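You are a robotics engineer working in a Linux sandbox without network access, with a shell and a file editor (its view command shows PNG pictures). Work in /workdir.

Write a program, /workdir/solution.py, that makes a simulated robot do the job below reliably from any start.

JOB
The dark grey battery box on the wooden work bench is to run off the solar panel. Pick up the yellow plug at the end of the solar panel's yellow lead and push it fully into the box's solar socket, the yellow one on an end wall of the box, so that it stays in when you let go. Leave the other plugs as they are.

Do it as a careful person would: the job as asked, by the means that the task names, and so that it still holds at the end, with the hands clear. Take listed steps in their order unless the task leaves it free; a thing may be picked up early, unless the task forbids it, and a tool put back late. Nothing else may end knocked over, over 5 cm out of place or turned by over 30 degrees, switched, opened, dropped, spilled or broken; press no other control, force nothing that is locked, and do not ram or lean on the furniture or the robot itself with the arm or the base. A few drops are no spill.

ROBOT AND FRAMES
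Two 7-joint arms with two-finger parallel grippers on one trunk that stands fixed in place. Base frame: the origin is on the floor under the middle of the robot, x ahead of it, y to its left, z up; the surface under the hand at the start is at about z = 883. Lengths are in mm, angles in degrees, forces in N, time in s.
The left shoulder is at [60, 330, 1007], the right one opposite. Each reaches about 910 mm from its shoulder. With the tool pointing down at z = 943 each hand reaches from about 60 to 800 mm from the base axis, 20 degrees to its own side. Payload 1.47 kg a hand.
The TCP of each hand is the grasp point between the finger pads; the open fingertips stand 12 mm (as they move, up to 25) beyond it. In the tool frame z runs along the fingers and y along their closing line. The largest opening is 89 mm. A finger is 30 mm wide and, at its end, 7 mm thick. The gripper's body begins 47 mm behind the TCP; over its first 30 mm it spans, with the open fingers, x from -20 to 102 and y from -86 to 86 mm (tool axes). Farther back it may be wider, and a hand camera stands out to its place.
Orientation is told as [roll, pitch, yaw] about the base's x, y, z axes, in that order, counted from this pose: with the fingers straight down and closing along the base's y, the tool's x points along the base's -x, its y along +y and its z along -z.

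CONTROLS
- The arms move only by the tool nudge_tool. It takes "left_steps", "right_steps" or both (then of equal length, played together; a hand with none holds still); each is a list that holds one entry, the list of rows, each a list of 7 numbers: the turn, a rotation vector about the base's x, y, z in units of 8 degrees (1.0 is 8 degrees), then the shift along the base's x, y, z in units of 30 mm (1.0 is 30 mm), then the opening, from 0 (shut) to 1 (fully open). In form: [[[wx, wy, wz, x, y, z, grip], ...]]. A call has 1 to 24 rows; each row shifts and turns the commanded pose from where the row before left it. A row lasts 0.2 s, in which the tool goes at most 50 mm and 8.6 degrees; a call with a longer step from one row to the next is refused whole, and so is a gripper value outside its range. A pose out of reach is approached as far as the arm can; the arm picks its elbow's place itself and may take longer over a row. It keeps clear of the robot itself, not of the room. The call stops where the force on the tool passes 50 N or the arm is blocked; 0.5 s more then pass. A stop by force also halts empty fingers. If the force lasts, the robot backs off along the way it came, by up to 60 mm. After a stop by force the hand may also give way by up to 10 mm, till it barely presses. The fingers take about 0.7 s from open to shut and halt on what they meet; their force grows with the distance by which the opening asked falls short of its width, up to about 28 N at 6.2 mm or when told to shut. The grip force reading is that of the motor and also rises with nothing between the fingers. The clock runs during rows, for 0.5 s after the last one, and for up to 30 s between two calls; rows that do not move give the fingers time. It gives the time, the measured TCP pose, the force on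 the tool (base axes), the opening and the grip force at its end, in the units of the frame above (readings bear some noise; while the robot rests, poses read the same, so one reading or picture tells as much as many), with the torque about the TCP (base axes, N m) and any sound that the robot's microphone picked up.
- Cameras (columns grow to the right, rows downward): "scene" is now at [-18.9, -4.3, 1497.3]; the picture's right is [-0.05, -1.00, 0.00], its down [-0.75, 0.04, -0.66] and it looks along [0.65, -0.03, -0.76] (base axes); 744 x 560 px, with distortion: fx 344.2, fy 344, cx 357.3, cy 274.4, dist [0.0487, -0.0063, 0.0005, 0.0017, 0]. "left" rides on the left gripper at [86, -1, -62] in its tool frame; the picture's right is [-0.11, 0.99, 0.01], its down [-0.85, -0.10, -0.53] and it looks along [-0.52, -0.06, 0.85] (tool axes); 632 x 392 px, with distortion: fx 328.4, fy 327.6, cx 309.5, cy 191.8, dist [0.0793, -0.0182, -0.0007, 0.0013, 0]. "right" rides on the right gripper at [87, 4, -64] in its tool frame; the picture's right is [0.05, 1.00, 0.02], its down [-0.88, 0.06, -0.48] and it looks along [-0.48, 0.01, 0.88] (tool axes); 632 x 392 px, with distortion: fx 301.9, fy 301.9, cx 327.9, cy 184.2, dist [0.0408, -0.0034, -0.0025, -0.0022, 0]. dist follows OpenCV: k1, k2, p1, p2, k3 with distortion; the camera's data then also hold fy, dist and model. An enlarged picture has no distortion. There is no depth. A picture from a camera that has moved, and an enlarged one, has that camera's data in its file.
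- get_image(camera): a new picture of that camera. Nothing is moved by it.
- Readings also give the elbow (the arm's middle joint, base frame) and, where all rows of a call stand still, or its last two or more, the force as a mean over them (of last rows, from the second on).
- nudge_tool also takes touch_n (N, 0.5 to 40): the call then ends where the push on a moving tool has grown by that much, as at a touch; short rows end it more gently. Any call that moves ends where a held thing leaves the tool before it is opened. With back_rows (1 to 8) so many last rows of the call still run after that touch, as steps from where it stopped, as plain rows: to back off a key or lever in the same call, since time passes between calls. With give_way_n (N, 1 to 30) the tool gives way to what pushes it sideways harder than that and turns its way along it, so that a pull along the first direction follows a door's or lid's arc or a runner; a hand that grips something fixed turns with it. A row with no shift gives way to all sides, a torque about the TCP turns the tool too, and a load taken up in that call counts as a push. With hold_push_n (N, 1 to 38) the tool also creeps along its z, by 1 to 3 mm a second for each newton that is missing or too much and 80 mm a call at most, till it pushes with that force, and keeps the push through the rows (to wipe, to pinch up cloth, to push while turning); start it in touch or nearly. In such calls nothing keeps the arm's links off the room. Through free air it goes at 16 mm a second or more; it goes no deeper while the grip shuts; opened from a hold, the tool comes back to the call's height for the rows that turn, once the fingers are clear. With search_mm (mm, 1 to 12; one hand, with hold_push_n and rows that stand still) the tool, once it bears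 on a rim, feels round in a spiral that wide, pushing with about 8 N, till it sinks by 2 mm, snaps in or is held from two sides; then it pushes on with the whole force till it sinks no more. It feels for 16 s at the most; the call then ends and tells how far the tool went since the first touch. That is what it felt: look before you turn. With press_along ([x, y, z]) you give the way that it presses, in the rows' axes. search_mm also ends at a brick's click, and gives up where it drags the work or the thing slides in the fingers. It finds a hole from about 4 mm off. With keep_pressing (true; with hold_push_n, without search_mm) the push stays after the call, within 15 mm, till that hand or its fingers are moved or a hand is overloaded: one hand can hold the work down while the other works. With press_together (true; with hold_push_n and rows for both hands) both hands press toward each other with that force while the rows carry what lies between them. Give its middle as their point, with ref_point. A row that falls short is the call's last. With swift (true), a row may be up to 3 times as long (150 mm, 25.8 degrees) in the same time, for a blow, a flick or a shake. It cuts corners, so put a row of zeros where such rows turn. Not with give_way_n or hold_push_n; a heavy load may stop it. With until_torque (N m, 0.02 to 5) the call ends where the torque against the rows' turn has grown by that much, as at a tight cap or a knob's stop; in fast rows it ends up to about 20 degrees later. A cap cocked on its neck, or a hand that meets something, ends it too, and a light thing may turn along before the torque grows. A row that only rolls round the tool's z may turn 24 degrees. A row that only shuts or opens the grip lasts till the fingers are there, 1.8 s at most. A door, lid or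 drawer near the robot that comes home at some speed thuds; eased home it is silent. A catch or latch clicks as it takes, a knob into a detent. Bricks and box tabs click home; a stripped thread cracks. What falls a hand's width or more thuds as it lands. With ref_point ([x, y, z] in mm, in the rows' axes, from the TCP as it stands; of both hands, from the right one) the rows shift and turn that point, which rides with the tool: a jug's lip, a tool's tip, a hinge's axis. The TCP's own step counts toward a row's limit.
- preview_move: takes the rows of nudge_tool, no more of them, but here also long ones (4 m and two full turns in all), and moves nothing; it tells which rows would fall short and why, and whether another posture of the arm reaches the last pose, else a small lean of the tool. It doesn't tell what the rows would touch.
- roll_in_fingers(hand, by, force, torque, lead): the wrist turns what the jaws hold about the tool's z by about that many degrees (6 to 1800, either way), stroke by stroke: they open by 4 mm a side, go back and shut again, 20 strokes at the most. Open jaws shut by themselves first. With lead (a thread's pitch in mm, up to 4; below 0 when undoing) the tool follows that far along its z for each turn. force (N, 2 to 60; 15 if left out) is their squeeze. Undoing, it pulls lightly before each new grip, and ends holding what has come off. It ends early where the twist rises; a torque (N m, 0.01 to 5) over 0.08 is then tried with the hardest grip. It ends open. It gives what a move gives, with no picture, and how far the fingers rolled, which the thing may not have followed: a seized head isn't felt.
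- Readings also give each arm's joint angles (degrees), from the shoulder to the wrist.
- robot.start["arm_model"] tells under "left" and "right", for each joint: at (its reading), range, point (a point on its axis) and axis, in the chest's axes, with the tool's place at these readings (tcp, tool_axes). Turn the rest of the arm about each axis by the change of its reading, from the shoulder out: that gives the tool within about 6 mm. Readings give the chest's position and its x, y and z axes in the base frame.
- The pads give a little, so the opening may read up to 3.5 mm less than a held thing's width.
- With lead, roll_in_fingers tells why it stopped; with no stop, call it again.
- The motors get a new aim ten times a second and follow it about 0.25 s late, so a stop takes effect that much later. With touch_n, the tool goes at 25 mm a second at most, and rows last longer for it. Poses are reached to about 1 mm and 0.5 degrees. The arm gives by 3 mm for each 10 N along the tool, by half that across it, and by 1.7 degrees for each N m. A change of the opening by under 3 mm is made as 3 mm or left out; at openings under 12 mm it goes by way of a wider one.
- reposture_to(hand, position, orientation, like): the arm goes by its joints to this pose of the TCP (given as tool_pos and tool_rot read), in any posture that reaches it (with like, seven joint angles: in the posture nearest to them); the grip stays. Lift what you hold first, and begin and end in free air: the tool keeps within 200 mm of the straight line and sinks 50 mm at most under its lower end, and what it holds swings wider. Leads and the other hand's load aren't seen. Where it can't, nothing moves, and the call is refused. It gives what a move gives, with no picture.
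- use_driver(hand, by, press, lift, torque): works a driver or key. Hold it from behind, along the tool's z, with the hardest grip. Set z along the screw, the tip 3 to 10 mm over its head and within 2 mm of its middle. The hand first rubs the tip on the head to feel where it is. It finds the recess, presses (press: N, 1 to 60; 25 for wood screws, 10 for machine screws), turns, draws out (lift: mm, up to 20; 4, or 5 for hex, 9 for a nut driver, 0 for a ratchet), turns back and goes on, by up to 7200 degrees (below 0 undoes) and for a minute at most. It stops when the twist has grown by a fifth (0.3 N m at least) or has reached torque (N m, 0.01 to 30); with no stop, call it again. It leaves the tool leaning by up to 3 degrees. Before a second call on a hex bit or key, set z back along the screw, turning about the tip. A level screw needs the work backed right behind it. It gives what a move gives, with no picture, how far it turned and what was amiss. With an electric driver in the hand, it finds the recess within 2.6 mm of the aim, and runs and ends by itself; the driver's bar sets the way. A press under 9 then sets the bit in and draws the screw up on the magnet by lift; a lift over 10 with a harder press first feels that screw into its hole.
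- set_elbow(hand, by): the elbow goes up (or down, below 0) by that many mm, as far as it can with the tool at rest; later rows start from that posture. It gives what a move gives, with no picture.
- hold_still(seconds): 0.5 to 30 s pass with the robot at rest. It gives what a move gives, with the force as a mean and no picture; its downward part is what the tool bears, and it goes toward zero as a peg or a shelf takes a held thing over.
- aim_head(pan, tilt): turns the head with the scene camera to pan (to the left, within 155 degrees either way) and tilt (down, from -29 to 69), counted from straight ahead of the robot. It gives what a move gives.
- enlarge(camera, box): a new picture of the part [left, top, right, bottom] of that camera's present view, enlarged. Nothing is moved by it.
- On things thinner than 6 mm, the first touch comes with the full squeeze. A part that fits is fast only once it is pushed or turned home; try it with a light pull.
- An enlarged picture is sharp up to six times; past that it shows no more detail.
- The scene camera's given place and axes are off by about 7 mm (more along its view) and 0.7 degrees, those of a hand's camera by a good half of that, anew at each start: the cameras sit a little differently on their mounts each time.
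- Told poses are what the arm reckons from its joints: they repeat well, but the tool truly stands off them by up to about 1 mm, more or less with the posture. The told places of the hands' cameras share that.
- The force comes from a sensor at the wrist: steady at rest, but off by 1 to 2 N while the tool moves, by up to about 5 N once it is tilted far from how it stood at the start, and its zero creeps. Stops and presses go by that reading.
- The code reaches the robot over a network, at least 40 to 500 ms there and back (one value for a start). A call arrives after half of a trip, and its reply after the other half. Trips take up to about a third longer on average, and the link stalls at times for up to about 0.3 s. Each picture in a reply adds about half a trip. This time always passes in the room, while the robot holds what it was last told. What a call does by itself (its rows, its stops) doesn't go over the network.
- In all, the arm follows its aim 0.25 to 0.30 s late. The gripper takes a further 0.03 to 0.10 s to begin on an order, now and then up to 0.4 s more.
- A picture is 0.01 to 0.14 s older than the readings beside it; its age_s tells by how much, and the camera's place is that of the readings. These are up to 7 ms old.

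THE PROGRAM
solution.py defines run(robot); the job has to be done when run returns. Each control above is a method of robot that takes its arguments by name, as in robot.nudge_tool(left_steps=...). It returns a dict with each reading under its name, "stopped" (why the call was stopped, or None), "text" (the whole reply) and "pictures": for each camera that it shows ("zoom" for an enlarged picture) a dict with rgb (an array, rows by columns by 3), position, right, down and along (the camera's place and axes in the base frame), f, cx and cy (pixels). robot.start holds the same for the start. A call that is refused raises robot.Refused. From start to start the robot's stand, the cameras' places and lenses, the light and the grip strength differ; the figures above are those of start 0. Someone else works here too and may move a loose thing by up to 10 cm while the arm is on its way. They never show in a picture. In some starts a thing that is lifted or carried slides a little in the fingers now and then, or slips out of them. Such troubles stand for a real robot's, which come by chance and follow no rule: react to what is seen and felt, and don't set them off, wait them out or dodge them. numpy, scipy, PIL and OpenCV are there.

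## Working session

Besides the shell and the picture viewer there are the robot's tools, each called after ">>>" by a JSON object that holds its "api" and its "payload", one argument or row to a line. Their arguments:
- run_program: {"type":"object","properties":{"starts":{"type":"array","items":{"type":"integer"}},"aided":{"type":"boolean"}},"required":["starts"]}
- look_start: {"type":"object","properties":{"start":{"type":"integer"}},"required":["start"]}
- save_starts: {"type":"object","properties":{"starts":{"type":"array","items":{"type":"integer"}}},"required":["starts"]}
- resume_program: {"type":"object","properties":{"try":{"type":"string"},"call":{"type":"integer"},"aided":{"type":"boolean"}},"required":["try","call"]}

Start 0 reads:
t: 0.0
left_tool_pos: [366.5, 138.2, 1223.9]
left_tool_rot: [0.0, 0.0, 0.1]
left_contact_force: [0.0, 0.0, 0.0]
left_ft_torque: [0.0, 0.0, 0.0]
left_opening: 88.8
left_finger_force: 0.1
left_joint angles: [57.9, -15.8, -19.5, 88.9, -5.4, 106.0, -142.4]
left_elbow: [58.0, 367.1, 1302.0]
right_tool_pos: [352.9, -169.5, 1230.7]
right_tool_rot: [0.0, 0.0, 0.0]
right_contact_force: [0.0, 0.0, 0.0]
right_ft_torque: [0.0, 0.0, 0.0]
right_opening: 88.8
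right_finger_force: 0.1
right_joint angles: [68.5, -22.4, -26.7, 91.3, -10.4, 108.6, -139.7]
right_elbow: [56.9, -402.0, 1296.1]
chest position: [0.1, 0.1, 1007.1]
chest axes: [[1.0, 0.0004, 0.0], [-0.0004, 1.0, 0.0], [0.0, 0.0, 1.0]]
head pan, tilt: [-3.0, 49.0]
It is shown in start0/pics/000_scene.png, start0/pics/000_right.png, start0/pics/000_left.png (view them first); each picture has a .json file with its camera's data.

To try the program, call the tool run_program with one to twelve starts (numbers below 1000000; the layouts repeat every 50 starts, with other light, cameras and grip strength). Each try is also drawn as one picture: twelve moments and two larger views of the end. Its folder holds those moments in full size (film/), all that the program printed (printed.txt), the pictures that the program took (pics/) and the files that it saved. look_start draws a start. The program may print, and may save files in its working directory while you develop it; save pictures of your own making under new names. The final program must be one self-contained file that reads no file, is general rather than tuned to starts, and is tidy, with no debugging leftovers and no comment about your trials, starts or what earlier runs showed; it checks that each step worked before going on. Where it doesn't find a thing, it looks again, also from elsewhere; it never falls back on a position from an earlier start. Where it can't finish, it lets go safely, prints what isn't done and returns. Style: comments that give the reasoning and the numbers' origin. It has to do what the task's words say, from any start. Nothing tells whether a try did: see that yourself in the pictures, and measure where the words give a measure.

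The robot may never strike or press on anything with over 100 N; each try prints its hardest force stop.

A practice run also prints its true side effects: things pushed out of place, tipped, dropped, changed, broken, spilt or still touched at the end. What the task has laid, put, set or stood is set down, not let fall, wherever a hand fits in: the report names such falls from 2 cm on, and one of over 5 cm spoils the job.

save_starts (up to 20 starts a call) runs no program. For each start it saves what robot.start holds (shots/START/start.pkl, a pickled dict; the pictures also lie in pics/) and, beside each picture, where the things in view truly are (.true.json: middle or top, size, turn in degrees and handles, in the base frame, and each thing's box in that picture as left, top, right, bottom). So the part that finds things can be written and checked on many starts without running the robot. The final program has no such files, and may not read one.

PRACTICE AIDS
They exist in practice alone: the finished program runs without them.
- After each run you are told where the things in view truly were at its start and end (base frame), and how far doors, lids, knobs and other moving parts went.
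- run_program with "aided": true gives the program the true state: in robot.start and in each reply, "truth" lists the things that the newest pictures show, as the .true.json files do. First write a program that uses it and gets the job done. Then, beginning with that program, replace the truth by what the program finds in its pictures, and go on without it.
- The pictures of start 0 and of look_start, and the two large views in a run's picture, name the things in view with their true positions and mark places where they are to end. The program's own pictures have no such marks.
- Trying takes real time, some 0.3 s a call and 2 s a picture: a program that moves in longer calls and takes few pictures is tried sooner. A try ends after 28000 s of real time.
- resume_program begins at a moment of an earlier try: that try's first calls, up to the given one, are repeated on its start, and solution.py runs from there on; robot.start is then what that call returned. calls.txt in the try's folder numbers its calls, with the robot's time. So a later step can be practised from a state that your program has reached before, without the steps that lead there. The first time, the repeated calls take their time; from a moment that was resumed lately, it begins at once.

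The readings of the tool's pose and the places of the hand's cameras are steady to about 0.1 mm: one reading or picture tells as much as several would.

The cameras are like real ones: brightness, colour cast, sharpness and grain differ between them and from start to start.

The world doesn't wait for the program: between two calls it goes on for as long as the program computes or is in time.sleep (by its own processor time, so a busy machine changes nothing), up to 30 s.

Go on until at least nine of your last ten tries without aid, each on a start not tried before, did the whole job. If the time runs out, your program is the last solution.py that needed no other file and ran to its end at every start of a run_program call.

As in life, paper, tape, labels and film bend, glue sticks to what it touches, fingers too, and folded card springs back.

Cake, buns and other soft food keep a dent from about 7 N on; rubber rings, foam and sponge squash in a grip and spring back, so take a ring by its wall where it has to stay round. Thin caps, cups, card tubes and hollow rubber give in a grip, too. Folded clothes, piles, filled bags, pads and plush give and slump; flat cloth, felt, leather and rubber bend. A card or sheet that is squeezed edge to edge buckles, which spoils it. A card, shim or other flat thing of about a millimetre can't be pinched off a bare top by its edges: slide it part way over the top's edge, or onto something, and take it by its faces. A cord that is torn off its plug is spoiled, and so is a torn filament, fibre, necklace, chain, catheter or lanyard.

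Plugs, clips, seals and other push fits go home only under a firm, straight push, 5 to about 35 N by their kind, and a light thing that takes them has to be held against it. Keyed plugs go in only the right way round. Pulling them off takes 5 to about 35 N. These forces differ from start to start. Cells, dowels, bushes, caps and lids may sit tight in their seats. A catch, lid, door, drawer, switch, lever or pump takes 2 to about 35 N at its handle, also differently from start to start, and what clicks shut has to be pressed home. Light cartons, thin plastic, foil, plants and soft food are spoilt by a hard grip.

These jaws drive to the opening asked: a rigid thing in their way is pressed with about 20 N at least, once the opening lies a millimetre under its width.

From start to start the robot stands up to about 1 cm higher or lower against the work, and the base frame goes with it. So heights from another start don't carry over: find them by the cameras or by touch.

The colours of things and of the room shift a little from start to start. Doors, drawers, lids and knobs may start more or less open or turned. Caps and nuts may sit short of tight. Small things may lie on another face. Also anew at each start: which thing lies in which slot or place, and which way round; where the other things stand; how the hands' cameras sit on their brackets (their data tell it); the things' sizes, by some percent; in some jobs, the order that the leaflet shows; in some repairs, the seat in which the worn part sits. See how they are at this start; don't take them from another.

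```bash
cd /workdir; ls -laR . | head -50; cat start0/pics/*.json; nproc; python3 -c "import cv2, numpy, scipy; print(cv2.__version__, numpy.__version__, scipy.__version__)"
```

```text
.:
total 16
drwxr-xr-x  4 agent agent 4096 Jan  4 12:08 .
drwxr-xr-x 22 root  root  4096 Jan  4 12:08 ..
drwxr-xr-x  2 agent agent 4096 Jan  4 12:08 pics
drwxr-xr-x  3 agent agent 4096 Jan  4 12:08 start0

./pics:
total 8
drwxr-xr-x 2 agent agent 4096 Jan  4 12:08 .
drwxr-xr-x 4 agent agent 4096 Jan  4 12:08 ..

./start0:
total 12
drwxr-xr-x 3 agent agent 4096 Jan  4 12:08 .
drwxr-xr-x 4 agent agent 4096 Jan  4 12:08 ..
drwxr-xr-x 2 agent agent 4096 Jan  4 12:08 pics

./start0/pics:
total 1168
drwxr-xr-x 2 agent agent   4096 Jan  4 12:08 .
drwxr-xr-x 3 agent agent   4096 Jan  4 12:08 ..
-rw-r--r-- 1 agent agent    276 Jan  1  1970 000_left.json
-rw-r--r-- 1 agent agent 306068 Jan  1  1970 000_left.png
-rw-r--r-- 1 agent agent    277 Jan  1  1970 000_right.json
-rw-r--r-- 1 agent agent 322075 Jan  1  1970 000_right.png
-rw-r--r-- 1 agent agent    274 Jan  1  1970 000_scene.json
-rw-r--r-- 1 agent agent 544430 Jan  1  1970 000_scene.png
{"position": [279.9, 137.3, 1287.2], "right": [0.1124, 0.9937, -0.0058], "down": [0.8457, -0.0926, 0.5256], "along": [0.5218, -0.064, -0.8507], "f": 328.4, "cx": 309.5, "cy": 191.8, "fy": 327.6, "dist": [0.0793, -0.0182, -0.0007, 0.0013, 0], "model": "radial", "age_s": 0.017}{"position": [266.9, -165.8, 1295.0], "right": [-0.0523, 0.9984, -0.0215], "down": [0.8763, 0.0563, 0.4784], "along": [0.4789, 0.0062, -0.8778], "f": 301.9, "cx": 327.9, "cy": 184.2, "fy": 301.9, "dist": [0.0408, -0.0034, -0.0025, -0.0022, 0], "model": "radial", "age_s": 0.02}{"position": [-18.9, -4.3, 1497.3], "right": [-0.0511, -0.9987, 0.0], "down": [-0.7543, 0.0386, -0.6554], "along":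 [0.6546, -0.0335, -0.7552], "f": 344.2, "cx": 357.3, "cy": 274.4, "fy": 344.0, "dist": [0.0487, -0.0063, 0.0005, 0.0017, 0], "model": "radial", "age_s": 0.034}2
4.12.0 2.3.5 1.16.1
```

View /workdir/start0/pics/000_scene.png

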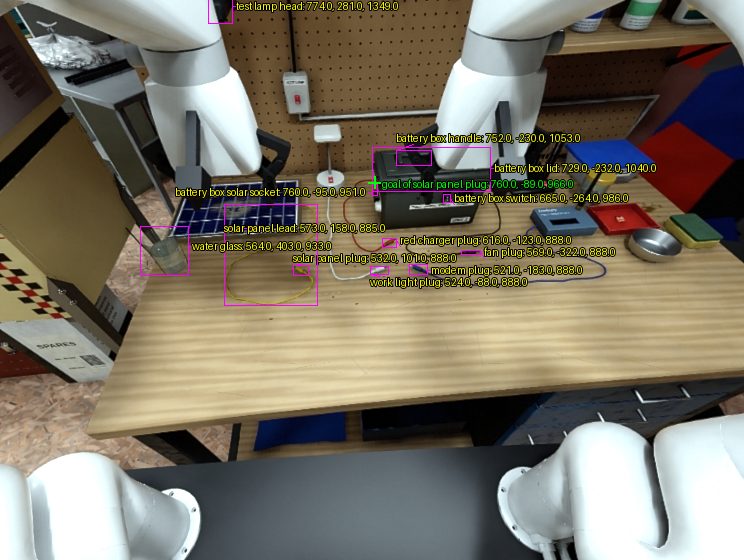

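View /workdir/start0/pics/000_right.png

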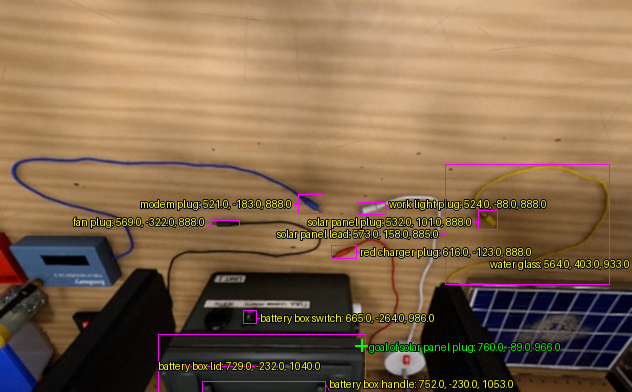

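View /workdir/start0/pics/000_left.png

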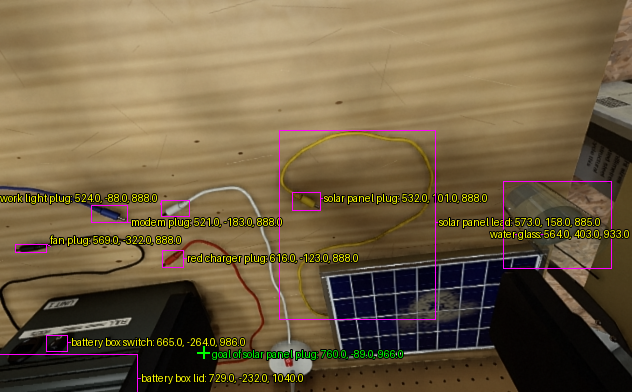

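>>> {"api": "save_starts", "payload": {
  "starts": [0,1,2,3,4,5,6,7,8,9,10,11,12,13,14,15,16,17,18,19]
}}

```text
shots/0: start.pkl, pics/000_scene.true.json, pics/000_right.true.json, pics/000_left.true.json
shots/1: start.pkl, pics/000_scene.true.json, pics/000_right.true.json, pics/000_left.true.json
shots/2: start.pkl, pics/000_scene.true.json, pics/000_right.true.json, pics/000_left.true.json
shots/3: start.pkl, pics/000_scene.true.json, pics/000_right.true.json, pics/000_left.true.json
shots/4: start.pkl, pics/000_scene.true.json, pics/000_right.true.json, pics/000_left.true.json
shots/5: start.pkl, pics/000_scene.true.json, pics/000_right.true.json, pics/000_left.true.json
shots/6: start.pkl, pics/000_scene.true.json, pics/000_right.true.json, pics/000_left.true.json
shots/7: start.pkl, pics/000_scene.true.json, pics/000_right.true.json, pics/000_left.true.json
shots/8: start.pkl, pics/000_scene.true.json, pics/000_right.true.json, pics/000_left.true.json
shots/9: start.pkl, pics/000_scene.true.json, pics/000_right.true.json, pics/000_left.true.json
shots/10: start.pkl, pics/000_scene.true.json, pics/000_right.true.json, pics/000_left.true.json
shots/11: start.pkl, pics/000_scene.true.json, pics/000_right.true.json, pics/000_left.true.json
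shots/12: start.pkl, pics/000_scene.true.json, pics/000_right.true.json, pics/000_left.true.json
shots/13: start.pkl, pics/000_scene.true.json, pics/000_right.true.json, pics/000_left.true.json
shots/14: start.pkl, pics/000_scene.true.json, pics/000_right.true.json, pics/000_left.true.json
shots/15: start.pkl, pics/000_scene.true.json, pics/000_right.true.json, pics/000_left.true.json
shots/16: start.pkl, pics/000_scene.true.json, pics/000_right.true.json, pics/000_left.true.json
shots/17: start.pkl, pics/000_scene.true.json, pics/000_right.true.json, pics/000_left.true.json
shots/18: start.pkl, pics/000_scene.true.json, pics/000_right.true.json, pics/000_left.true.json
shots/19: start.pkl, pics/000_scene.true.json, pics/000_right.true.json, pics/000_left.true.json
```

```bash
cd /workdir; ls shots/0 shots/0/pics; cat shots/0/pics/000_scene.true.json; echo; python3 -c "
import pickle
d=pickle.load(open('shots/0/start.pkl','rb'))
for k,v in d.items():
    if k=='pictures':
        for c,p in v.items(): print(c,{a:(b.shape if a=='rgb' else b) for a,b in p.items()})
    else: print(k,v)
"
```

```text
shots/0:
pics
start.pkl

shots/0/pics:
000_left.json
000_left.png
000_left.true.json
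000_right.json
000_right.png
000_right.true.json
000_scene.json
000_scene.png
000_scene.true.json
{"time_s": 0.0, "things": [{"name": "solar panel plug", "centre": [532.0, 101.0, 888.0], "size": [11.0, 11.0, 45.0], "yaw": -40.0, "tilt": 90, "foot_top_z": [882.0, 894.0], "box": [293, 265, 308, 275]}, {"name": "battery box solar socket", "centre": [760.0, -95.0, 951.0], "size": [25.0, 25.0, 12.0], "yaw": 3.0, "tilt": 90, "foot_top_z": [938.0, 963.0], "box": [372, 184, 377, 195]}, {"name": "modem plug", "centre": [521.0, -183.0, 888.0], "size": [11.0, 11.0, 45.0], "yaw": -36.0, "tilt": 90, "foot_top_z": [882.0, 894.0], "box": [409, 264, 427, 274]}, {"name": "work light plug", "centre": [524.0, -88.0, 888.0], "size": [11.0, 11.0, 45.0], "yaw": -156.0, "tilt": 90, "foot_top_z": [883.0, 894.0], "box": [370, 266, 388, 274]}, {"name": "solar panel lead", "centre": [573.0, 158.0, 885.0], "corners": [[783.0, 111.0, 890.0], [463.0, 250.0, 885.0], [472.0, 83.0, 885.0], [775.0, 86.0, 886.0]], "top_z": 890.0, "box": [224, 204, 317, 305]}, {"name": "battery box switch", "centre": [665.0, -264.0, 986.0], "handles": [[661.0, -265.0, 985.0]], "moves": "turns", "axis": [-0.05, 1.0, 0.0], "pivot": [669.0, -264.0, 987.0], "now": -13.0, "shut_open": [-13.0, 13.0], "box": [443, 194, 450, 202]}, {"name": "battery box lid", "centre": [729.0, -232.0, 1040.0], "handles": [[668.0, -345.0, 1037.0]], "moves": "turns", "axis": [-1.0, -0.05, 0.0], "pivot": [723.0, -93.0, 1030.0], "now": -0.0, "shut_open": [0.0, 112.0], "box": [372, 147, 490, 191]}, {"name": "fan plug", "centre": [569.0, -322.0, 888.0], "size": [11.0, 11.0, 45.0], "yaw": -177.0, "tilt": 90, "foot_top_z": [883.0, 894.0], "box": [461, 250, 480, 254]}, {"name": "red charger plug", "centre": [616.0, -123.0, 888.0], "size": [11.0, 11.0, 45.0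], "yaw": -146.0, "tilt": 90, "foot_top_z": [882.0, 894.0], "box": [382, 238, 396, 247]}, {"name": "battery box handle", "centre": [752.0, -230.0, 1053.0], "handles": [[757.0, -230.0, 1055.0]], "moves": "turns", "axis": [0.05, -1.0, 0.0], "pivot": [723.0, -232.0, 1053.0], "now": -0.0, "shut_open": [0.0, 90.0], "box": [396, 150, 431, 165]}, {"name": "water glass", "centre": [564.0, 403.0, 933.0], "size": [70.0, 70.0, 100.0], "yaw": -85.0, "tilt": 0, "foot_top_z": [883.0, 983.0], "box": [140, 226, 188, 275]}, {"name": "test lamp head", "centre": [774.0, 281.0, 1349.0], "handles": [[675.0, 277.0, 1348.0]], "moves": "turns", "axis": [-0.05, 1.0, 0.0], "pivot": [775.0, 281.0, 1348.0], "now": -0.0, "shut_open": [0.0, 75.0], "box": [208, -15, 232, 23]}]}
stopped None
text t: 0.0
left_tool_pos: [366.5, 138.2, 1223.9]
left_tool_rot: [0.0, 0.0, 0.1]
left_contact_force: [0.0, 0.0, 0.0]
left_ft_torque: [0.0, 0.0, 0.0]
left_opening: 88.8
left_finger_force: 0.1
left_joint angles: [57.9, -15.8, -19.5, 88.9, -5.4, 106.0, -142.4]
left_elbow: [58.0, 367.1, 1302.0]
right_tool_pos: [352.9, -169.5, 1230.7]
right_tool_rot: [0.0, 0.0, 0.0]
right_contact_force: [0.0, 0.0, 0.0]
right_ft_torque: [0.0, 0.0, 0.0]
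right_opening: 88.8
right_finger_force: 0.1
right_joint angles: [68.5, -22.4, -26.7, 91.3, -10.4, 108.6, -139.7]
right_elbow: [56.9, -402.0, 1296.1]
chest position: [0.1, 0.1, 1007.1]
chest axes: [[1.0, 0.0004, 0.0], [-0.0004, 1.0, 0.0], [0.0, 0.0, 1.0]]
head pan, tilt: [-3.0, 49.0]
t 0.0
left_tool_pos [366.5, 138.2, 1223.9]
left_tool_rot [0.0, 0.0, 0.1]
left_contact_force [0.0, 0.0, 0.0]
left_ft_torque [0.0, 0.0, 0.0]
left_opening 88.8
left_finger_force 0.1
left_joint angles [57.9, -15.8, -19.5, 88.9, -5.4, 106.0, -142.4]
left_elbow [58.0, 367.1, 1302.0]
right_tool_pos [352.9, -169.5, 1230.7]
right_tool_rot [0.0, 0.0, 0.0]
right_contact_force [0.0, 0.0, 0.0]
right_ft_torque [0.0, 0.0, 0.0]
right_opening 88.8
right_finger_force 0.1
right_joint angles [68.5, -22.4, -26.7, 91.3, -10.4, 108.6, -139.7]
right_elbow [56.9, -402.0, 1296.1]
chest position [0.1, 0.1, 1007.1]
chest axes [[1.0, 0.0004, 0.0], [-0.0004, 1.0, 0.0], [0.0, 0.0, 1.0]]
head pan, tilt [-3.0, 49.0]
scene {'position': array([ -18.9,   -4.3, 1497.3]), 'right': array([-0.0511, -0.9987,  0.    ]), 'down': array([-0.7543,  0.0386, -0.6554]), 'along': array([ 0.6546, -0.0335, -0.7552]), 'f': 344.2, 'cx': 357.3, 'cy': 274.4, 'fy': 344.0, 'dist': array([ 0.0487, -0.0063,  0.0005,  0.0017,  0.    ]), 'model': 'radial', 'age_s': 0.034, 'rgb': (560, 744, 3)}
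right {'position': array([ 266.9, -165.8, 1295. ]), 'right': array([-0.0523,  0.9984, -0.0215]), 'down': array([0.8763, 0.0563, 0.4784]), 'along': array([ 0.4789,  0.0062, -0.8778]), 'f': 301.9, 'cx': 327.9, 'cy': 184.2, 'fy': 301.9, 'dist': array([ 0.0408, -0.0034, -0.0025, -0.0022,  0.    ]), 'model': 'radial', 'age_s': 0.02, 'rgb': (392, 632, 3)}
left {'position': array([ 279.9,  137.3, 1287.2]), 'right': array([ 0.1124,  0.9937, -0.0058]), 'down': array([ 0.8457, -0.0926,  0.5256]), 'along': array([ 0.5218, -0.064 , -0.8507]), 'f': 328.4, 'cx': 309.5, 'cy': 191.8, 'fy': 327.6, 'dist': array([ 0.0793, -0.0182, -0.0007,  0.0013,  0.    ]), 'model': 'radial', 'age_s': 0.017, 'rgb': (392, 632, 3)}
arm_model {'left': {'at': [57.87, -15.79, -19.48, 88.92, -5.39, 105.95, -142.36], 'range': [[-175.0, 175.0], [-116.0, 118.0], [-175.0, 175.0], [-3.0, 181.0], [-175.0, 175.0], [-95.0, 178.0], [-175.0, 175.0]], 'point': [[60.0, 330.0, 0.0], [60.0, 330.0, 0.0], [17.6, 397.5, 281.9], [57.7, 366.5, 295.4], [306.4, 184.4, 463.7], [306.4, 184.4, 463.7], [366.6, 138.0, 366.6]], 'axis': [[0.0, 0.0, -1.0], [0.8468, 0.5319, 0.0], [0.1448, -0.2305, -0.9623], [0.6277, 0.7731, -0.0907], [-0.762, 0.5865, -0.2746], [0.61, 0.7924, -0.0004], [0.0004, 0.0002, 1.0]], 'slides': [False, False, False, False, False, False, False], 'tcp': [366.5, 138.0, 216.8], 'tool_axes': [[-1.0, -0.0008, 0.0004], [-0.0008, 1.0, -0.0002], [-0.0004, -0.0002, -1.0]]}, 'right': {'at': [68.53, -22.42, -26.65, 91.3, -10.4, 108.63, -139.75], 'range': [[-175.0, 175.0], [-116.0, 118.0], [-175.0, 175.0], [-3.0, 181.0], [-175.0, 175.0], [-95.0, 178.0], [-175.0, 175.0]], 'point': [[60.0, -330.0, 0.0], [60.0, -330.0, 0.0], [19.1, -434.0, 270.8], [56.9, -402.3, 288.7], [294.9, -218.9, 470.5], [294.9, -218.9, 470.5], [352.9, -169.7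, 373.6]], 'axis': [[0.0, 0.0, 1.0], [-0.9306, 0.3661, 0.0], [-0.1396, -0.355, 0.9244], [-0.6799, 0.7131, 0.1711], [0.7229, 0.6125, 0.3199], [-0.6465, 0.7629, 0.0001], [0.0003, 0.0004, -1.0]], 'slides': [False, False, False, False, False, False, False], 'tcp': [353.0, -169.7, 223.8], 'tool_axes': [[-1.0, -0.0005, -0.0003], [-0.0005, 1.0, 0.0004], [0.0003, 0.0004, -1.0]]}}
```

>>> {"api": "save_starts", "payload": {
  "starts": [20,21,22,23,24,25,26,27,28,29]
}}

```text
shots/20: start.pkl, pics/000_scene.true.json, pics/000_right.true.json, pics/000_left.true.json
shots/21: start.pkl, pics/000_scene.true.json, pics/000_right.true.json, pics/000_left.true.json
shots/22: start.pkl, pics/000_scene.true.json, pics/000_right.true.json, pics/000_left.true.json
shots/23: start.pkl, pics/000_scene.true.json, pics/000_right.true.json, pics/000_left.true.json
shots/24: start.pkl, pics/000_scene.true.json, pics/000_right.true.json, pics/000_left.true.json
shots/25: start.pkl, pics/000_scene.true.json, pics/000_right.true.json, pics/000_left.true.json
shots/26: start.pkl, pics/000_scene.true.json, pics/000_right.true.json, pics/000_left.true.json
shots/27: start.pkl, pics/000_scene.true.json, pics/000_right.true.json, pics/000_left.true.json
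shots/28: start.pkl, pics/000_scene.true.json, pics/000_right.true.json, pics/000_left.true.json
shots/29: start.pkl, pics/000_scene.true.json, pics/000_right.true.json, pics/000_left.true.json
```

```bash
cd /workdir; cat > summ.py <<'E'
import json,glob,pickle,sys
for s in range(50):
    T={}
    for f in glob.glob(f'shots/{s}/pics/*.true.json'):
        for t in json.load(open(f))['things']: T[t['name']]=t
    if not T: continue
    d=pickle.load(open(f'shots/{s}/start.pkl','rb'))
    def g(n):
        t=T.get(n)
        return None if t is None else ([int(x) for x in t['centre']],t.get('yaw'))
    print(s,'plug',g('solar panel plug'),T['solar panel plug']['size'],'sock',g('battery box solar socket'),'lid',g('battery box lid')[0],T['battery box lid']['axis'],'lead',g('solar panel lead')[0],'glass',g('water glass'), d['head pan, tilt'])
    print('    ',[n for n in T if n not in ('solar panel plug','battery box solar socket','battery box lid','solar panel lead','water glass','battery box switch','battery box handle','modem plug','work light plug','fan plug','red charger plug')], d['left_tool_pos'],d['right_tool_pos'])
E
python3 summ.py
python3 -c "
from PIL import Image
for k in range(3):
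    M=Image.new('RGB',(1860,1320))
    for i in range(12):
        s=k*12+i
        if s>=30: break
        M.paste(Image.open(f'shots/{s}/pics/000_scene.png').crop((62,60,682,390)),((i%3)*620,(i//3)*330))
    M.save(f'pics/m{k}.png')
"
```

```text
0 plug ([532, 101, 888], -40.0) [11.0, 11.0, 45.0] sock ([760, -95, 951], 3.0) lid [729, -232, 1040] [-1.0, -0.05, 0.0] lead [573, 158, 885] glass ([564, 403, 933], -85.0) [-3.0, 49.0]
     ['test lamp head'] [366.5, 138.2, 1223.9] [352.9, -169.5, 1230.7]Traceback (most recent call last):
  File "/workdir/summ.py", line 11, in <module>
    print(s,'plug',g('solar panel plug'),T['solar panel plug']['size'],'sock',g('battery box solar socket'),'lid',g('battery box lid')[0],T['battery box lid']['axis'],'lead',g('solar panel lead')[0],'glass',g('water glass'), d['head pan, tilt'])
                                                                                                                  ~~~~~~~~~~~~~~~~~~~~^^^
TypeError: 'NoneType' object is not subscriptable
```

View /workdir/pics/m0.png

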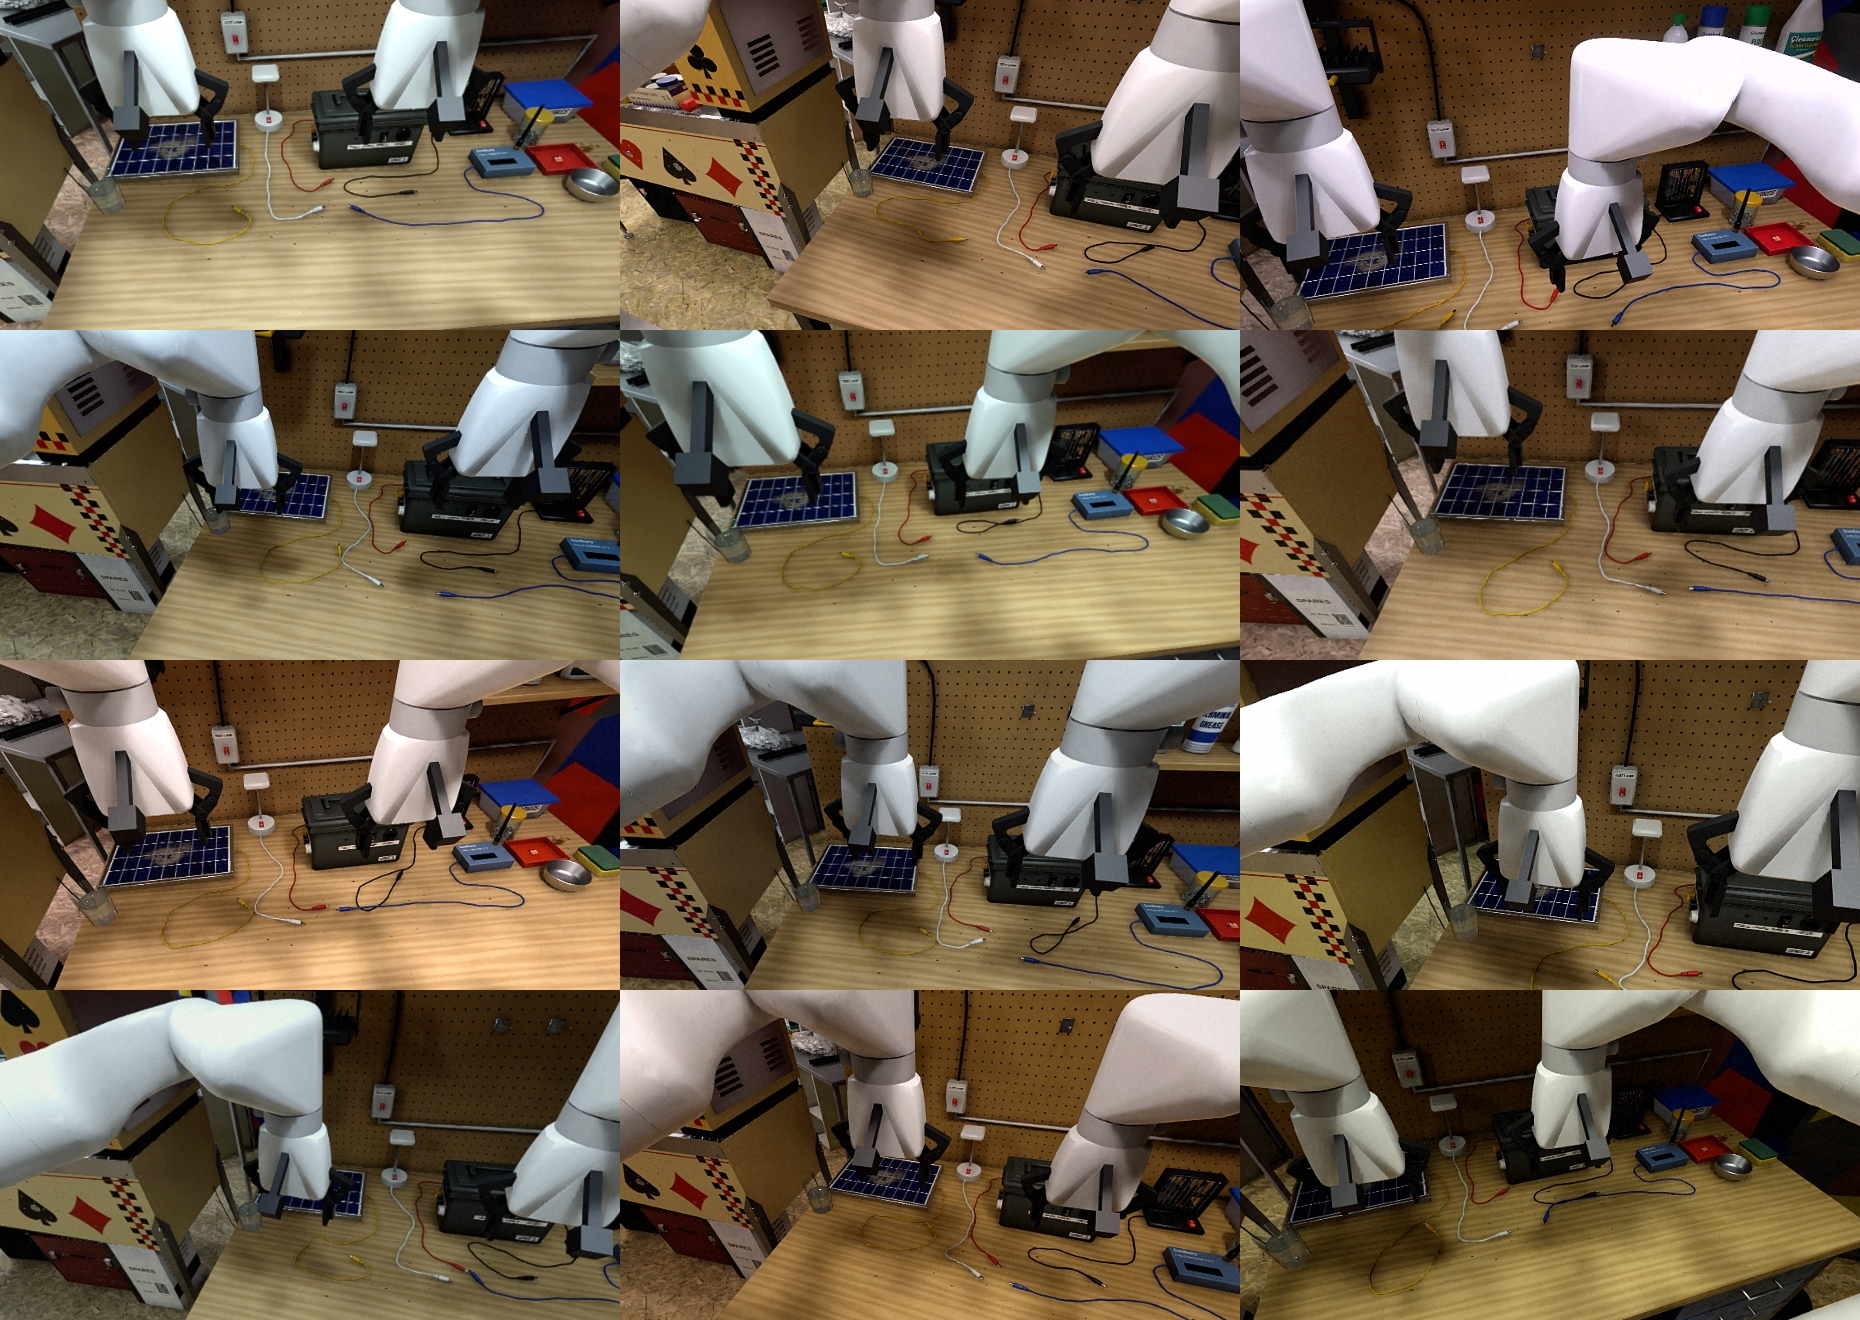

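```bash
cd /workdir; cat > summ.py <<'E'
import json,glob,pickle,sys
for s in range(50):
    T={}
    for f in glob.glob(f'shots/{s}/pics/*.true.json'):
        for t in json.load(open(f))['things']: T[t['name']]=t
    if not T: continue
    d=pickle.load(open(f'shots/{s}/start.pkl','rb'))
    def g(n):
        t=T.get(n)
        return [None] if t is None else ([int(x) for x in t['centre']],t.get('yaw'))
    print(s,'plug',g('solar panel plug'),T['solar panel plug']['size'],'sock',g('battery box solar socket'),'lid',g('battery box lid')[0],'lead',g('solar panel lead')[0], d['head pan, tilt'])
    print('    ',[(n,g(n)) for n in T if n not in ('solar panel plug','battery box solar socket','battery box lid','solar panel lead','water glass','battery box switch','battery box handle','modem plug','work light plug','fan plug','red charger plug')], d['left_tool_pos'],d['right_tool_pos'],d['left_tool_rot'])
E
python3 summ.py
```

```text
0 plug ([532, 101, 888], -40.0) [11.0, 11.0, 45.0] sock ([760, -95, 951], 3.0) lid [729, -232, 1040] lead [573, 158, 885] [-3.0, 49.0]
     [('test lamp head', ([774, 281, 1349], None))] [366.5, 138.2, 1223.9] [352.9, -169.5, 1230.7] [0.0, 0.0, 0.1]
1 plug ([548, 98, 889], -161.0) [11.0, 11.0, 45.0] sock ([797, -116, 951], -3.0) lid None lead None [14.7, 45.5]
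     [] [359.4, 155.8, 1262.2] [301.0, -109.2, 1257.4] [0.0, 0.0, -0.1]
2 plug ([577, -12, 885], -137.0) [11.0, 11.0, 45.0] sock ([754, -243, 947], -5.0) lid [705, -375, 1037] lead [600, 57, 882] [-18.7, 34.0]
     [] [383.1, 78.9, 1226.7] [328.2, -212.3, 1170.1] [0.0, 0.1, -0.1]
3 plug ([559, -63, 890], -87.0) [11.0, 11.0, 45.0] sock ([730, -239, 952], -6.0) lid [678, -371, 1042] lead [572, 20, 887] [1.6, 45.3]
     [] [376.5, 110.0, 1192.7] [330.4, -210.4, 1248.3] [0.0, -0.1, 0.1]
4 plug ([538, 126, 890], -25.0) [11.0, 11.0, 45.0] sock ([763, -100, 952], 4.0) lid [736, -238, 1042] lead None [-3.8, 46.8]
     [] [291.1, 133.8, 1276.6] [359.1, -153.9, 1201.9] [0.0, 0.0, -0.1]
5 plug ([499, 32, 880], -52.0) [11.0, 11.0, 45.0] sock ([715, -187, 943], -2.0) lid [675, -322, 1032] lead [515, 80, 877] [3.1, 49.4]
     [('test lamp head', ([758, 187, 1341], None)), ('work light lead', ([609, -83, 877], None)), ('battery box', ([673, -325, 948], -92.0))] [370.7, 125.9, 1240.1] [344.1, -187.3, 1175.4] [0.0, 0.0, 0.0]
6 plug ([578, 45, 876], -54.0) [11.0, 11.0, 45.0] sock ([760, -142, 938], -1.0) lid [722, -277, 1028] lead [592, 113, 873] [-9.0, 44.5]
     [('test lamp head', ([796, 233, 1337], None))] [376.7, 105.8, 1234.2] [334.8, -202.1, 1217.6] [0.0, 0.0, -0.1]
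7 plug ([506, 79, 881], -32.0) [11.0, 11.0, 45.0] sock ([738, -72, 944], 4.0) lid None lead [553, 140, 878] [9.2, 39.9]
     [('test lamp head', ([742, 304, 1342], None)), ('work light lead', ([619, 34, 878], None))] [369.4, 129.4, 1229.1] [302.8, -104.3, 1263.2] [0.0, 0.0, 0.0]
8 plug ([518, 47, 887], -30.0) [11.0, 11.0, 45.0] sock ([749, -122, 949], 2.0) lid None lead [557, 87, 884] [12.7, 38.0]
     [('work light lead', ([638, -16, 884], None)), ('test lamp head', ([767, 254, 1348], None))] [370.9, 126.1, 1186.8] [301.2, -109.4, 1279.5] [0.0, 0.0, 0.0]
9 plug ([518, 91, 883], -23.0) [11.0, 11.0, 45.0] sock ([775, -86, 945], 7.0) lid [754, -225, 1035] lead [566, 135, 880] [17.9, 40.8]
     [] [349.7, 176.5, 1174.1] [360.5, -152.0, 1201.2] [0.0, 0.0, 0.0]
10 plug ([602, 131, 879], -51.0) [11.0, 11.0, 45.0] sock ([745, -58, 941], -3.0) lid [701, -192, 1031] lead [603, 197, 876] [11.7, 42.1]
     [('battery box', ([699, -195, 946], -93.0)), ('modem lead', ([472, -399, 876], None)), ('fan lead', ([611, -305, 876], None)), ('work light lead', ([646, 37, 876], None))] [363.2, 147.2, 1230.6] [368.9, -131.1, 1178.1] [0.0, 0.0, 0.1]
11 plug ([570, 96, 880], -60.0) [11.0, 11.0, 45.0] sock ([770, -109, 943], 3.0) lid [740, -247, 1032] lead [561, 125, 877] [-15.3, 43.9]
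     [('work light lead', ([652, 6, 877], None))] [376.4, 107.3, 1170.0] [353.9, -167.9, 1194.7] [0.1, 0.0, -0.1]
12 plug ([538, 59, 884], -101.0) [11.0, 11.0, 45.0] sock ([722, -123, 947], 3.0) lid [691, -261, 1036] lead [541, 156, 881] [-18.1, 48.9]
     [('test lamp head', ([737, 253, 1345], None)), ('battery box', ([689, -264, 952], -87.0)), ('work light lead', ([602, 13, 881], None))] [362.2, 147.8, 1254.1] [364.4, -143.6, 1227.3] [0.1, 0.1, 0.0]
13 plug ([498, 114, 887], -74.0) [11.0, 11.0, 45.0] sock ([769, -79, 949], -3.0) lid [726, -213, 1039] lead [604, 184, 884] [-4.5, 35.2]
     [('work light lead', ([672, 69, 884], None))] [363.4, 146.0, 1191.4] [368.5, -133.3, 1233.3] [0.0, 0.0, 0.0]
14 plug ([562, 53, 881], -96.0) [11.0, 11.0, 45.0] sock ([769, -46, 942], 6.0) lid [746, -185, 1032] lead [580, 176, 877] [7.0, 34.2]
     [('work light lead', ([645, 64, 877], None))] [361.7, 149.6, 1188.5] [360.5, -152.5, 1245.8] [0.0, -0.1, 0.0]
15 plug ([508, 29, 892], -52.0) [11.0, 11.0, 45.0] sock ([786, -126, 954], 4.0) lid None lead None [-10.2, 46.6]
     [] [310.2, 80.9, 1278.5] [362.0, -151.6, 1244.0] [0.0, 0.0, 0.0]
16 plug ([652, 143, 892], -72.0) [11.0, 11.0, 45.0] sock ([824, -102, 955], -4.0) lid None lead None [5.8, 42.3]
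     [] [346.8, 182.0, 1194.6] [363.5, -146.2, 1259.6] [0.4, -0.2, -0.1]
17 plug ([480, 121, 882], -94.0) [11.0, 11.0, 45.0] sock ([761, -65, 944], 3.0) lid [730, -203, 1034] lead [560, 178, 879] [9.6, 32.8]
     [('work light lead', ([648, 23, 879], None))] [361.4, 150.1, 1193.8] [355.2, -165.1, 1250.6] [0.0, 0.1, -0.1]
18 plug ([528, 119, 885], -59.0) [11.0, 11.0, 45.0] sock ([764, -107, 947], 0.0) lid [728, -243, 1037] lead None [-5.1, 39.8]
     [] [306.8, 93.0, 1267.2] [350.4, -174.0, 1204.9] [-0.1, -0.1, 0.2]
19 plug ([525, -56, 883], -125.0) [11.0, 11.0, 45.0] sock ([750, -246, 946], -6.0) lid None lead None [-4.2, 34.6]
     [] [308.5, 86.9, 1247.0] [314.4, -233.6, 1235.0] [0.0, 0.1, 0.0]
20 plug ([565, 42, 888], -113.0) [11.0, 11.0, 45.0] sock ([737, -162, 951], -3.0) lid [693, -295, 1040] lead [589, 118, 885] [-0.6, 34.1]
     [('work light lead', ([632, -26, 886], None)), ('battery box', ([690, -299, 956], -93.0))] [382.0, 85.6, 1211.4] [352.5, -170.2, 1214.2] [0.0, 0.0, 0.1]
21 plug ([575, 76, 883], -106.0) [11.0, 11.0, 45.0] sock ([778, -153, 945], 2.0) lid None lead None [7.9, 35.8]
     [] [310.9, 76.6, 1266.6] [345.5, -184.2, 1217.1] [0.0, 0.0, 0.0]
22 plug ([542, 105, 880], -43.0) [11.0, 11.0, 45.0] sock ([757, -102, 942], -5.0) lid [708, -235, 1032] lead [597, 159, 877] [-4.7, 46.2]
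     [('modem lead', ([457, -420, 877], None)), ('battery box', ([706, -238, 947], -95.0)), ('work light lead', ([659, 21, 877], None)), ('fan lead', ([618, -326, 877], None))] [359.8, 154.0, 1172.2] [363.4, -145.6, 1194.1] [0.1, 0.0, 0.0]
23 plug ([551, 168, 895], -41.0) [11.0, 11.0, 45.0] sock ([785, -60, 958], 3.0) lid None lead [585, 177, 892] [5.5, 40.5]
     [] [344.7, 186.1, 1217.0] [304.5, -98.4, 1275.1] [0.0, 0.0, 0.0]
24 plug ([517, 124, 889], -94.0) [11.0, 11.0, 45.0] sock ([777, -32, 952], 5.0) lid None lead [565, 207, 886] [7.1, 51.0]
     [('work light lead', ([653, 78, 886], None))] [362.7, 147.2, 1211.0] [312.7, -71.0, 1246.3] [0.0, 0.1, 0.0]
25 plug ([566, 117, 891], -119.0) [11.0, 11.0, 45.0] sock ([766, -41, 953], 4.0) lid [739, -179, 1043] lead [574, 204, 888] [-6.2, 37.1]
     [('work light lead', ([647, 78, 888], None))] [361.9, 149.8, 1205.4] [360.5, -152.4, 1235.6] [0.0, 0.0, 0.0]
26 plug ([487, 20, 877], -70.0) [11.0, 11.0, 45.0] sock ([732, -151, 939], 2.0) lid [700, -288, 1029] lead [540, 101, 874] [6.6, 40.9]
     [('test lamp head', ([752, 225, 1338], None)), ('work light lead', ([625, -12, 874], None))] [368.5, 132.5, 1202.9] [359.0, -157.2, 1248.4] [0.0, 0.0, 0.0]
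27 plug ([526, 29, 888], -69.0) [11.0, 11.0, 45.0] sock ([781, -176, 950], -1.0) lid [741, -311, 1040] lead [576, 61, 885] [-10.0, 33.8]
     [] [370.0, 128.7, 1232.0] [332.1, -207.9, 1175.5] [0.0, 0.0, 0.0]
28 plug ([528, 68, 886], -79.0) [11.0, 11.0, 45.0] sock ([815, -94, 948], 6.0) lid None lead [607, 148, 883] [18.3, 48.5]
     [] [374.1, 114.5, 1194.5] [300.0, -113.3, 1258.7] [-0.1, -0.1, -0.1]
29 plug ([534, 117, 881], -80.0) [11.0, 11.0, 45.0] sock ([736, -106, 943], 0.0) lid [700, -242, 1033] lead [560, 140, 878] [-12.5, 35.2]
     [('test lamp head', ([767, 269, 1342], None))] [374.9, 114.4, 1229.0] [343.1, -187.9, 1226.0] [0.0, 0.0, 0.1]
```

```bash
cd /workdir; cat > lib.py <<'E'
import numpy as np, cv2, pickle
from scipy.spatial.transform import Rotation as Rot
R0=np.diag([-1.,1,-1])
def rpy2R(r): return Rot.from_euler('xyz',r,degrees=True).as_matrix()@R0
def R2rpy(R): return Rot.from_matrix(R@R0).as_euler('xyz',degrees=True)
def toolR(yaw,tilt): return rpy2R([0,-tilt,yaw])
def K(p): return np.array([[p['f'],0,p['cx']],[0,p.get('fy',p['f']),p['cy']],[0,0,1.]])
def D(p): return np.array(p.get('dist',np.zeros(5)) if p.get('dist') is not None else np.zeros(5),float)
def CR(p): return np.array([p['right'],p['down'],p['along']],float)
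def proj(p,X):
    X=np.atleast_2d(np.array(X,float)); Y=(X-np.array(p['position']))@CR(p).T
    return cv2.projectPoints(Y,np.zeros(3),np.zeros(3),K(p),D(p))[0].reshape(-1,2)
def ray(p,uv):
    n=cv2.undistortPoints(np.array(uv,float).reshape(-1,1,2),K(p),D(p)).reshape(-1,2)
    d=np.c_[n,np.ones(len(n))]@CR(p); return d/np.linalg.norm(d,axis=1)[:,None]
def onz(p,uv,z):
    d=ray(p,uv); o=np.array(p['position']); return o+d*((z-o[2])/d[:,2])[:,None]
def tri(obs):
    A=np.zeros((3,3));b=np.zeros(3)
    for p,uv in obs:
        d=ray(p,uv)[0];M=np.eye(3)-np.outer(d,d);A+=M;b+=M@np.array(p['position'])
    X=np.linalg.solve(A,b)
    return X,[np.round(proj(p,X)[0]-uv,1) for p,uv in obs]
class Bot:
    def __init__(s,robot): s.r=robot; s.last=robot.start; s.grip={h:min(1,robot.start[h+'_opening']/88.8) for h in('left','right')}
    def pose(s,h): return np.array(s.last[h+'_tool_pos'],float),rpy2R(s.last[h+'_tool_rot'])
    def rows(s,h,p,R,grip=None,step=40,turn=7.5,n=None):
        p0,Ra=s.pose(h)
        if grip is not None: s.grip[h]=grip
        d=np.array(p,float)-p0; w=np.degrees(Rot.from_matrix(R@Ra.T).as_rotvec())
        n=n or int(max(1,np.ceil(np.linalg.norm(d)/step),np.ceil(np.linalg.norm(w)/turn)))
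        return [[*(w/n/8).tolist(),*(d/n/30).tolist(),s.grip[h]]]*n
    def nudge(s,h,rows,**k):
        s.last=s.r.nudge_tool(**{h+'_steps':[rows]},**k); s.show(h); return s.last
    def show(s,h):
        l=s.last; print(h,'t',l['t'],l[h+'_tool_pos'],l[h+'_tool_rot'],'F',l[h+'_contact_force'],'T',l[h+'_ft_torque'],'open',l[h+'_opening'],l[h+'_finger_force'],'q',l[h+'_joint angles'],'STOP' if l['stopped'] else '',l['stopped'] or '', list(l.get('pictures',{})))
    def go(s,h,p,R,grip=None,step=40,turn=7.5,**k):
        rows=s.rows(h,p,R,grip,step,turn)
        for i in range(0,len(rows),24):
            if s.nudge(h,rows[i:i+24],**k)['stopped']: break
        return s.last
E
cat > kin.py <<'E'
from lib import *
from scipy.optimize import least_squares
def fk(m,q):
    R=np.eye(3);t=np.zeros(3);pts=[]
    for a,p,q0,qi in zip(m['axis'],m['point'],m['at'],q):
        a=np.array(a);p=np.array(p)
        pts.append(R@p+t)
        Ri=Rot.from_rotvec(a/np.linalg.norm(a)*np.radians(qi-q0)).as_matrix()
        t=R@(p-Ri@p)+t;R=R@Ri
    return R@np.array(m['tcp'])+t+[0,0,1007],R@np.array(m['tool_axes']).T,np.array(pts)+[0,0,1007]
def ik(m,p,R,q0):
    lo,hi=np.array(m['range']).T
    def f(q):
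        a,b,_=fk(m,q); return np.r_[a-p,300*Rot.from_matrix(b@R.T).as_rotvec(),0.005*(q-q0)]
    r=least_squares(f,np.clip(q0,lo+1,hi-1),bounds=(lo,hi),max_nfev=60)
    return r.x,np.linalg.norm(r.fun[:6])
E
python3 -c "
from kin import *
d=pickle.load(open('shots/0/start.pkl','rb'))
P=d['pictures']
print('lamp base',tri([(P['left'],(289,360)),(P['right'],(404,365)),(P['scene'],(330,179))]))
print(onz(P['scene'],[(327,132)],1020),onz(P['scene'],[(327,132)],1040))
print(onz(P['left'],[(322,264),(555,245)],900))
np.set_printoptions(precision=0,suppress=True)
rng=np.random.default_rng(0)
for h in ('left','right'):
  m=d['arm_model'][h]
  for tilt in (0,30,45,60):
    print(h,tilt)
    R=toolR(-90,tilt)
    for i in range(10):
      q,e=ik(m,np.array([760,-60,960.]),R,rng.uniform(*np.array(m['range']).T) if i else np.array(m['at']))
      if e<1: print('   ',q,fk(m,q)[2][3])
"
cat > e1.py <<'E'
def run(robot):
    b=Bot(robot)
    T={t['name']:t for t in robot.start['truth']}
    print(robot.start['truth'])
    S=np.array(T['battery box solar socket']['centre']); P=np.array(T['solar panel plug']['centre'])
    r=b.go('right',[330,-330,1230],toolR(0,0))
    print(r['text'])
    u=proj(robot.start['pictures']['scene'],S)[0]
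    r=robot.enlarge(camera='scene',box=[int(u[0]-90),int(u[1]-70),int(u[0]+70),int(u[1]+50)])
    print(r['text'],{k:v for k,v in r['pictures']['zoom'].items() if k!='rgb'},r['pictures']['zoom']['rgb'].shape)
    b.go('left',P+[-30,-30,100],toolR(T['solar panel plug']['yaw']+90,0))
    robot.get_image(camera='left')
    b.go('left',S+[-150,130,120],toolR(-45,35))
    r=robot.get_image(camera='left')
    u=proj(r['pictures']['left'],S)[0]
    robot.enlarge(camera='left',box=[int(u[0]-80),int(u[1]-50),int(u[0]+80),int(u[1]+50)])
    robot.get_image(camera='scene')
    robot.get_image(camera='right')
E
cat lib.py e1.py > solution.py
```

```text
lamp base (array([902.68174981,  26.10756251, 898.51522778]), [array([ 1.3, -0.8]), array([ 1.6, -4.4]), array([ 2. , -3.3])])
[[ 932.94091981   33.20573459 1020.        ]] [[ 893.0565318    31.63415552 1040.        ]]
[[654.62078988 112.70641136 900.        ]
 [648.30219203 455.8829992  900.        ]]
left 0
left 30
left 45
left 60
right 0
right 30
right 45
right 60
```

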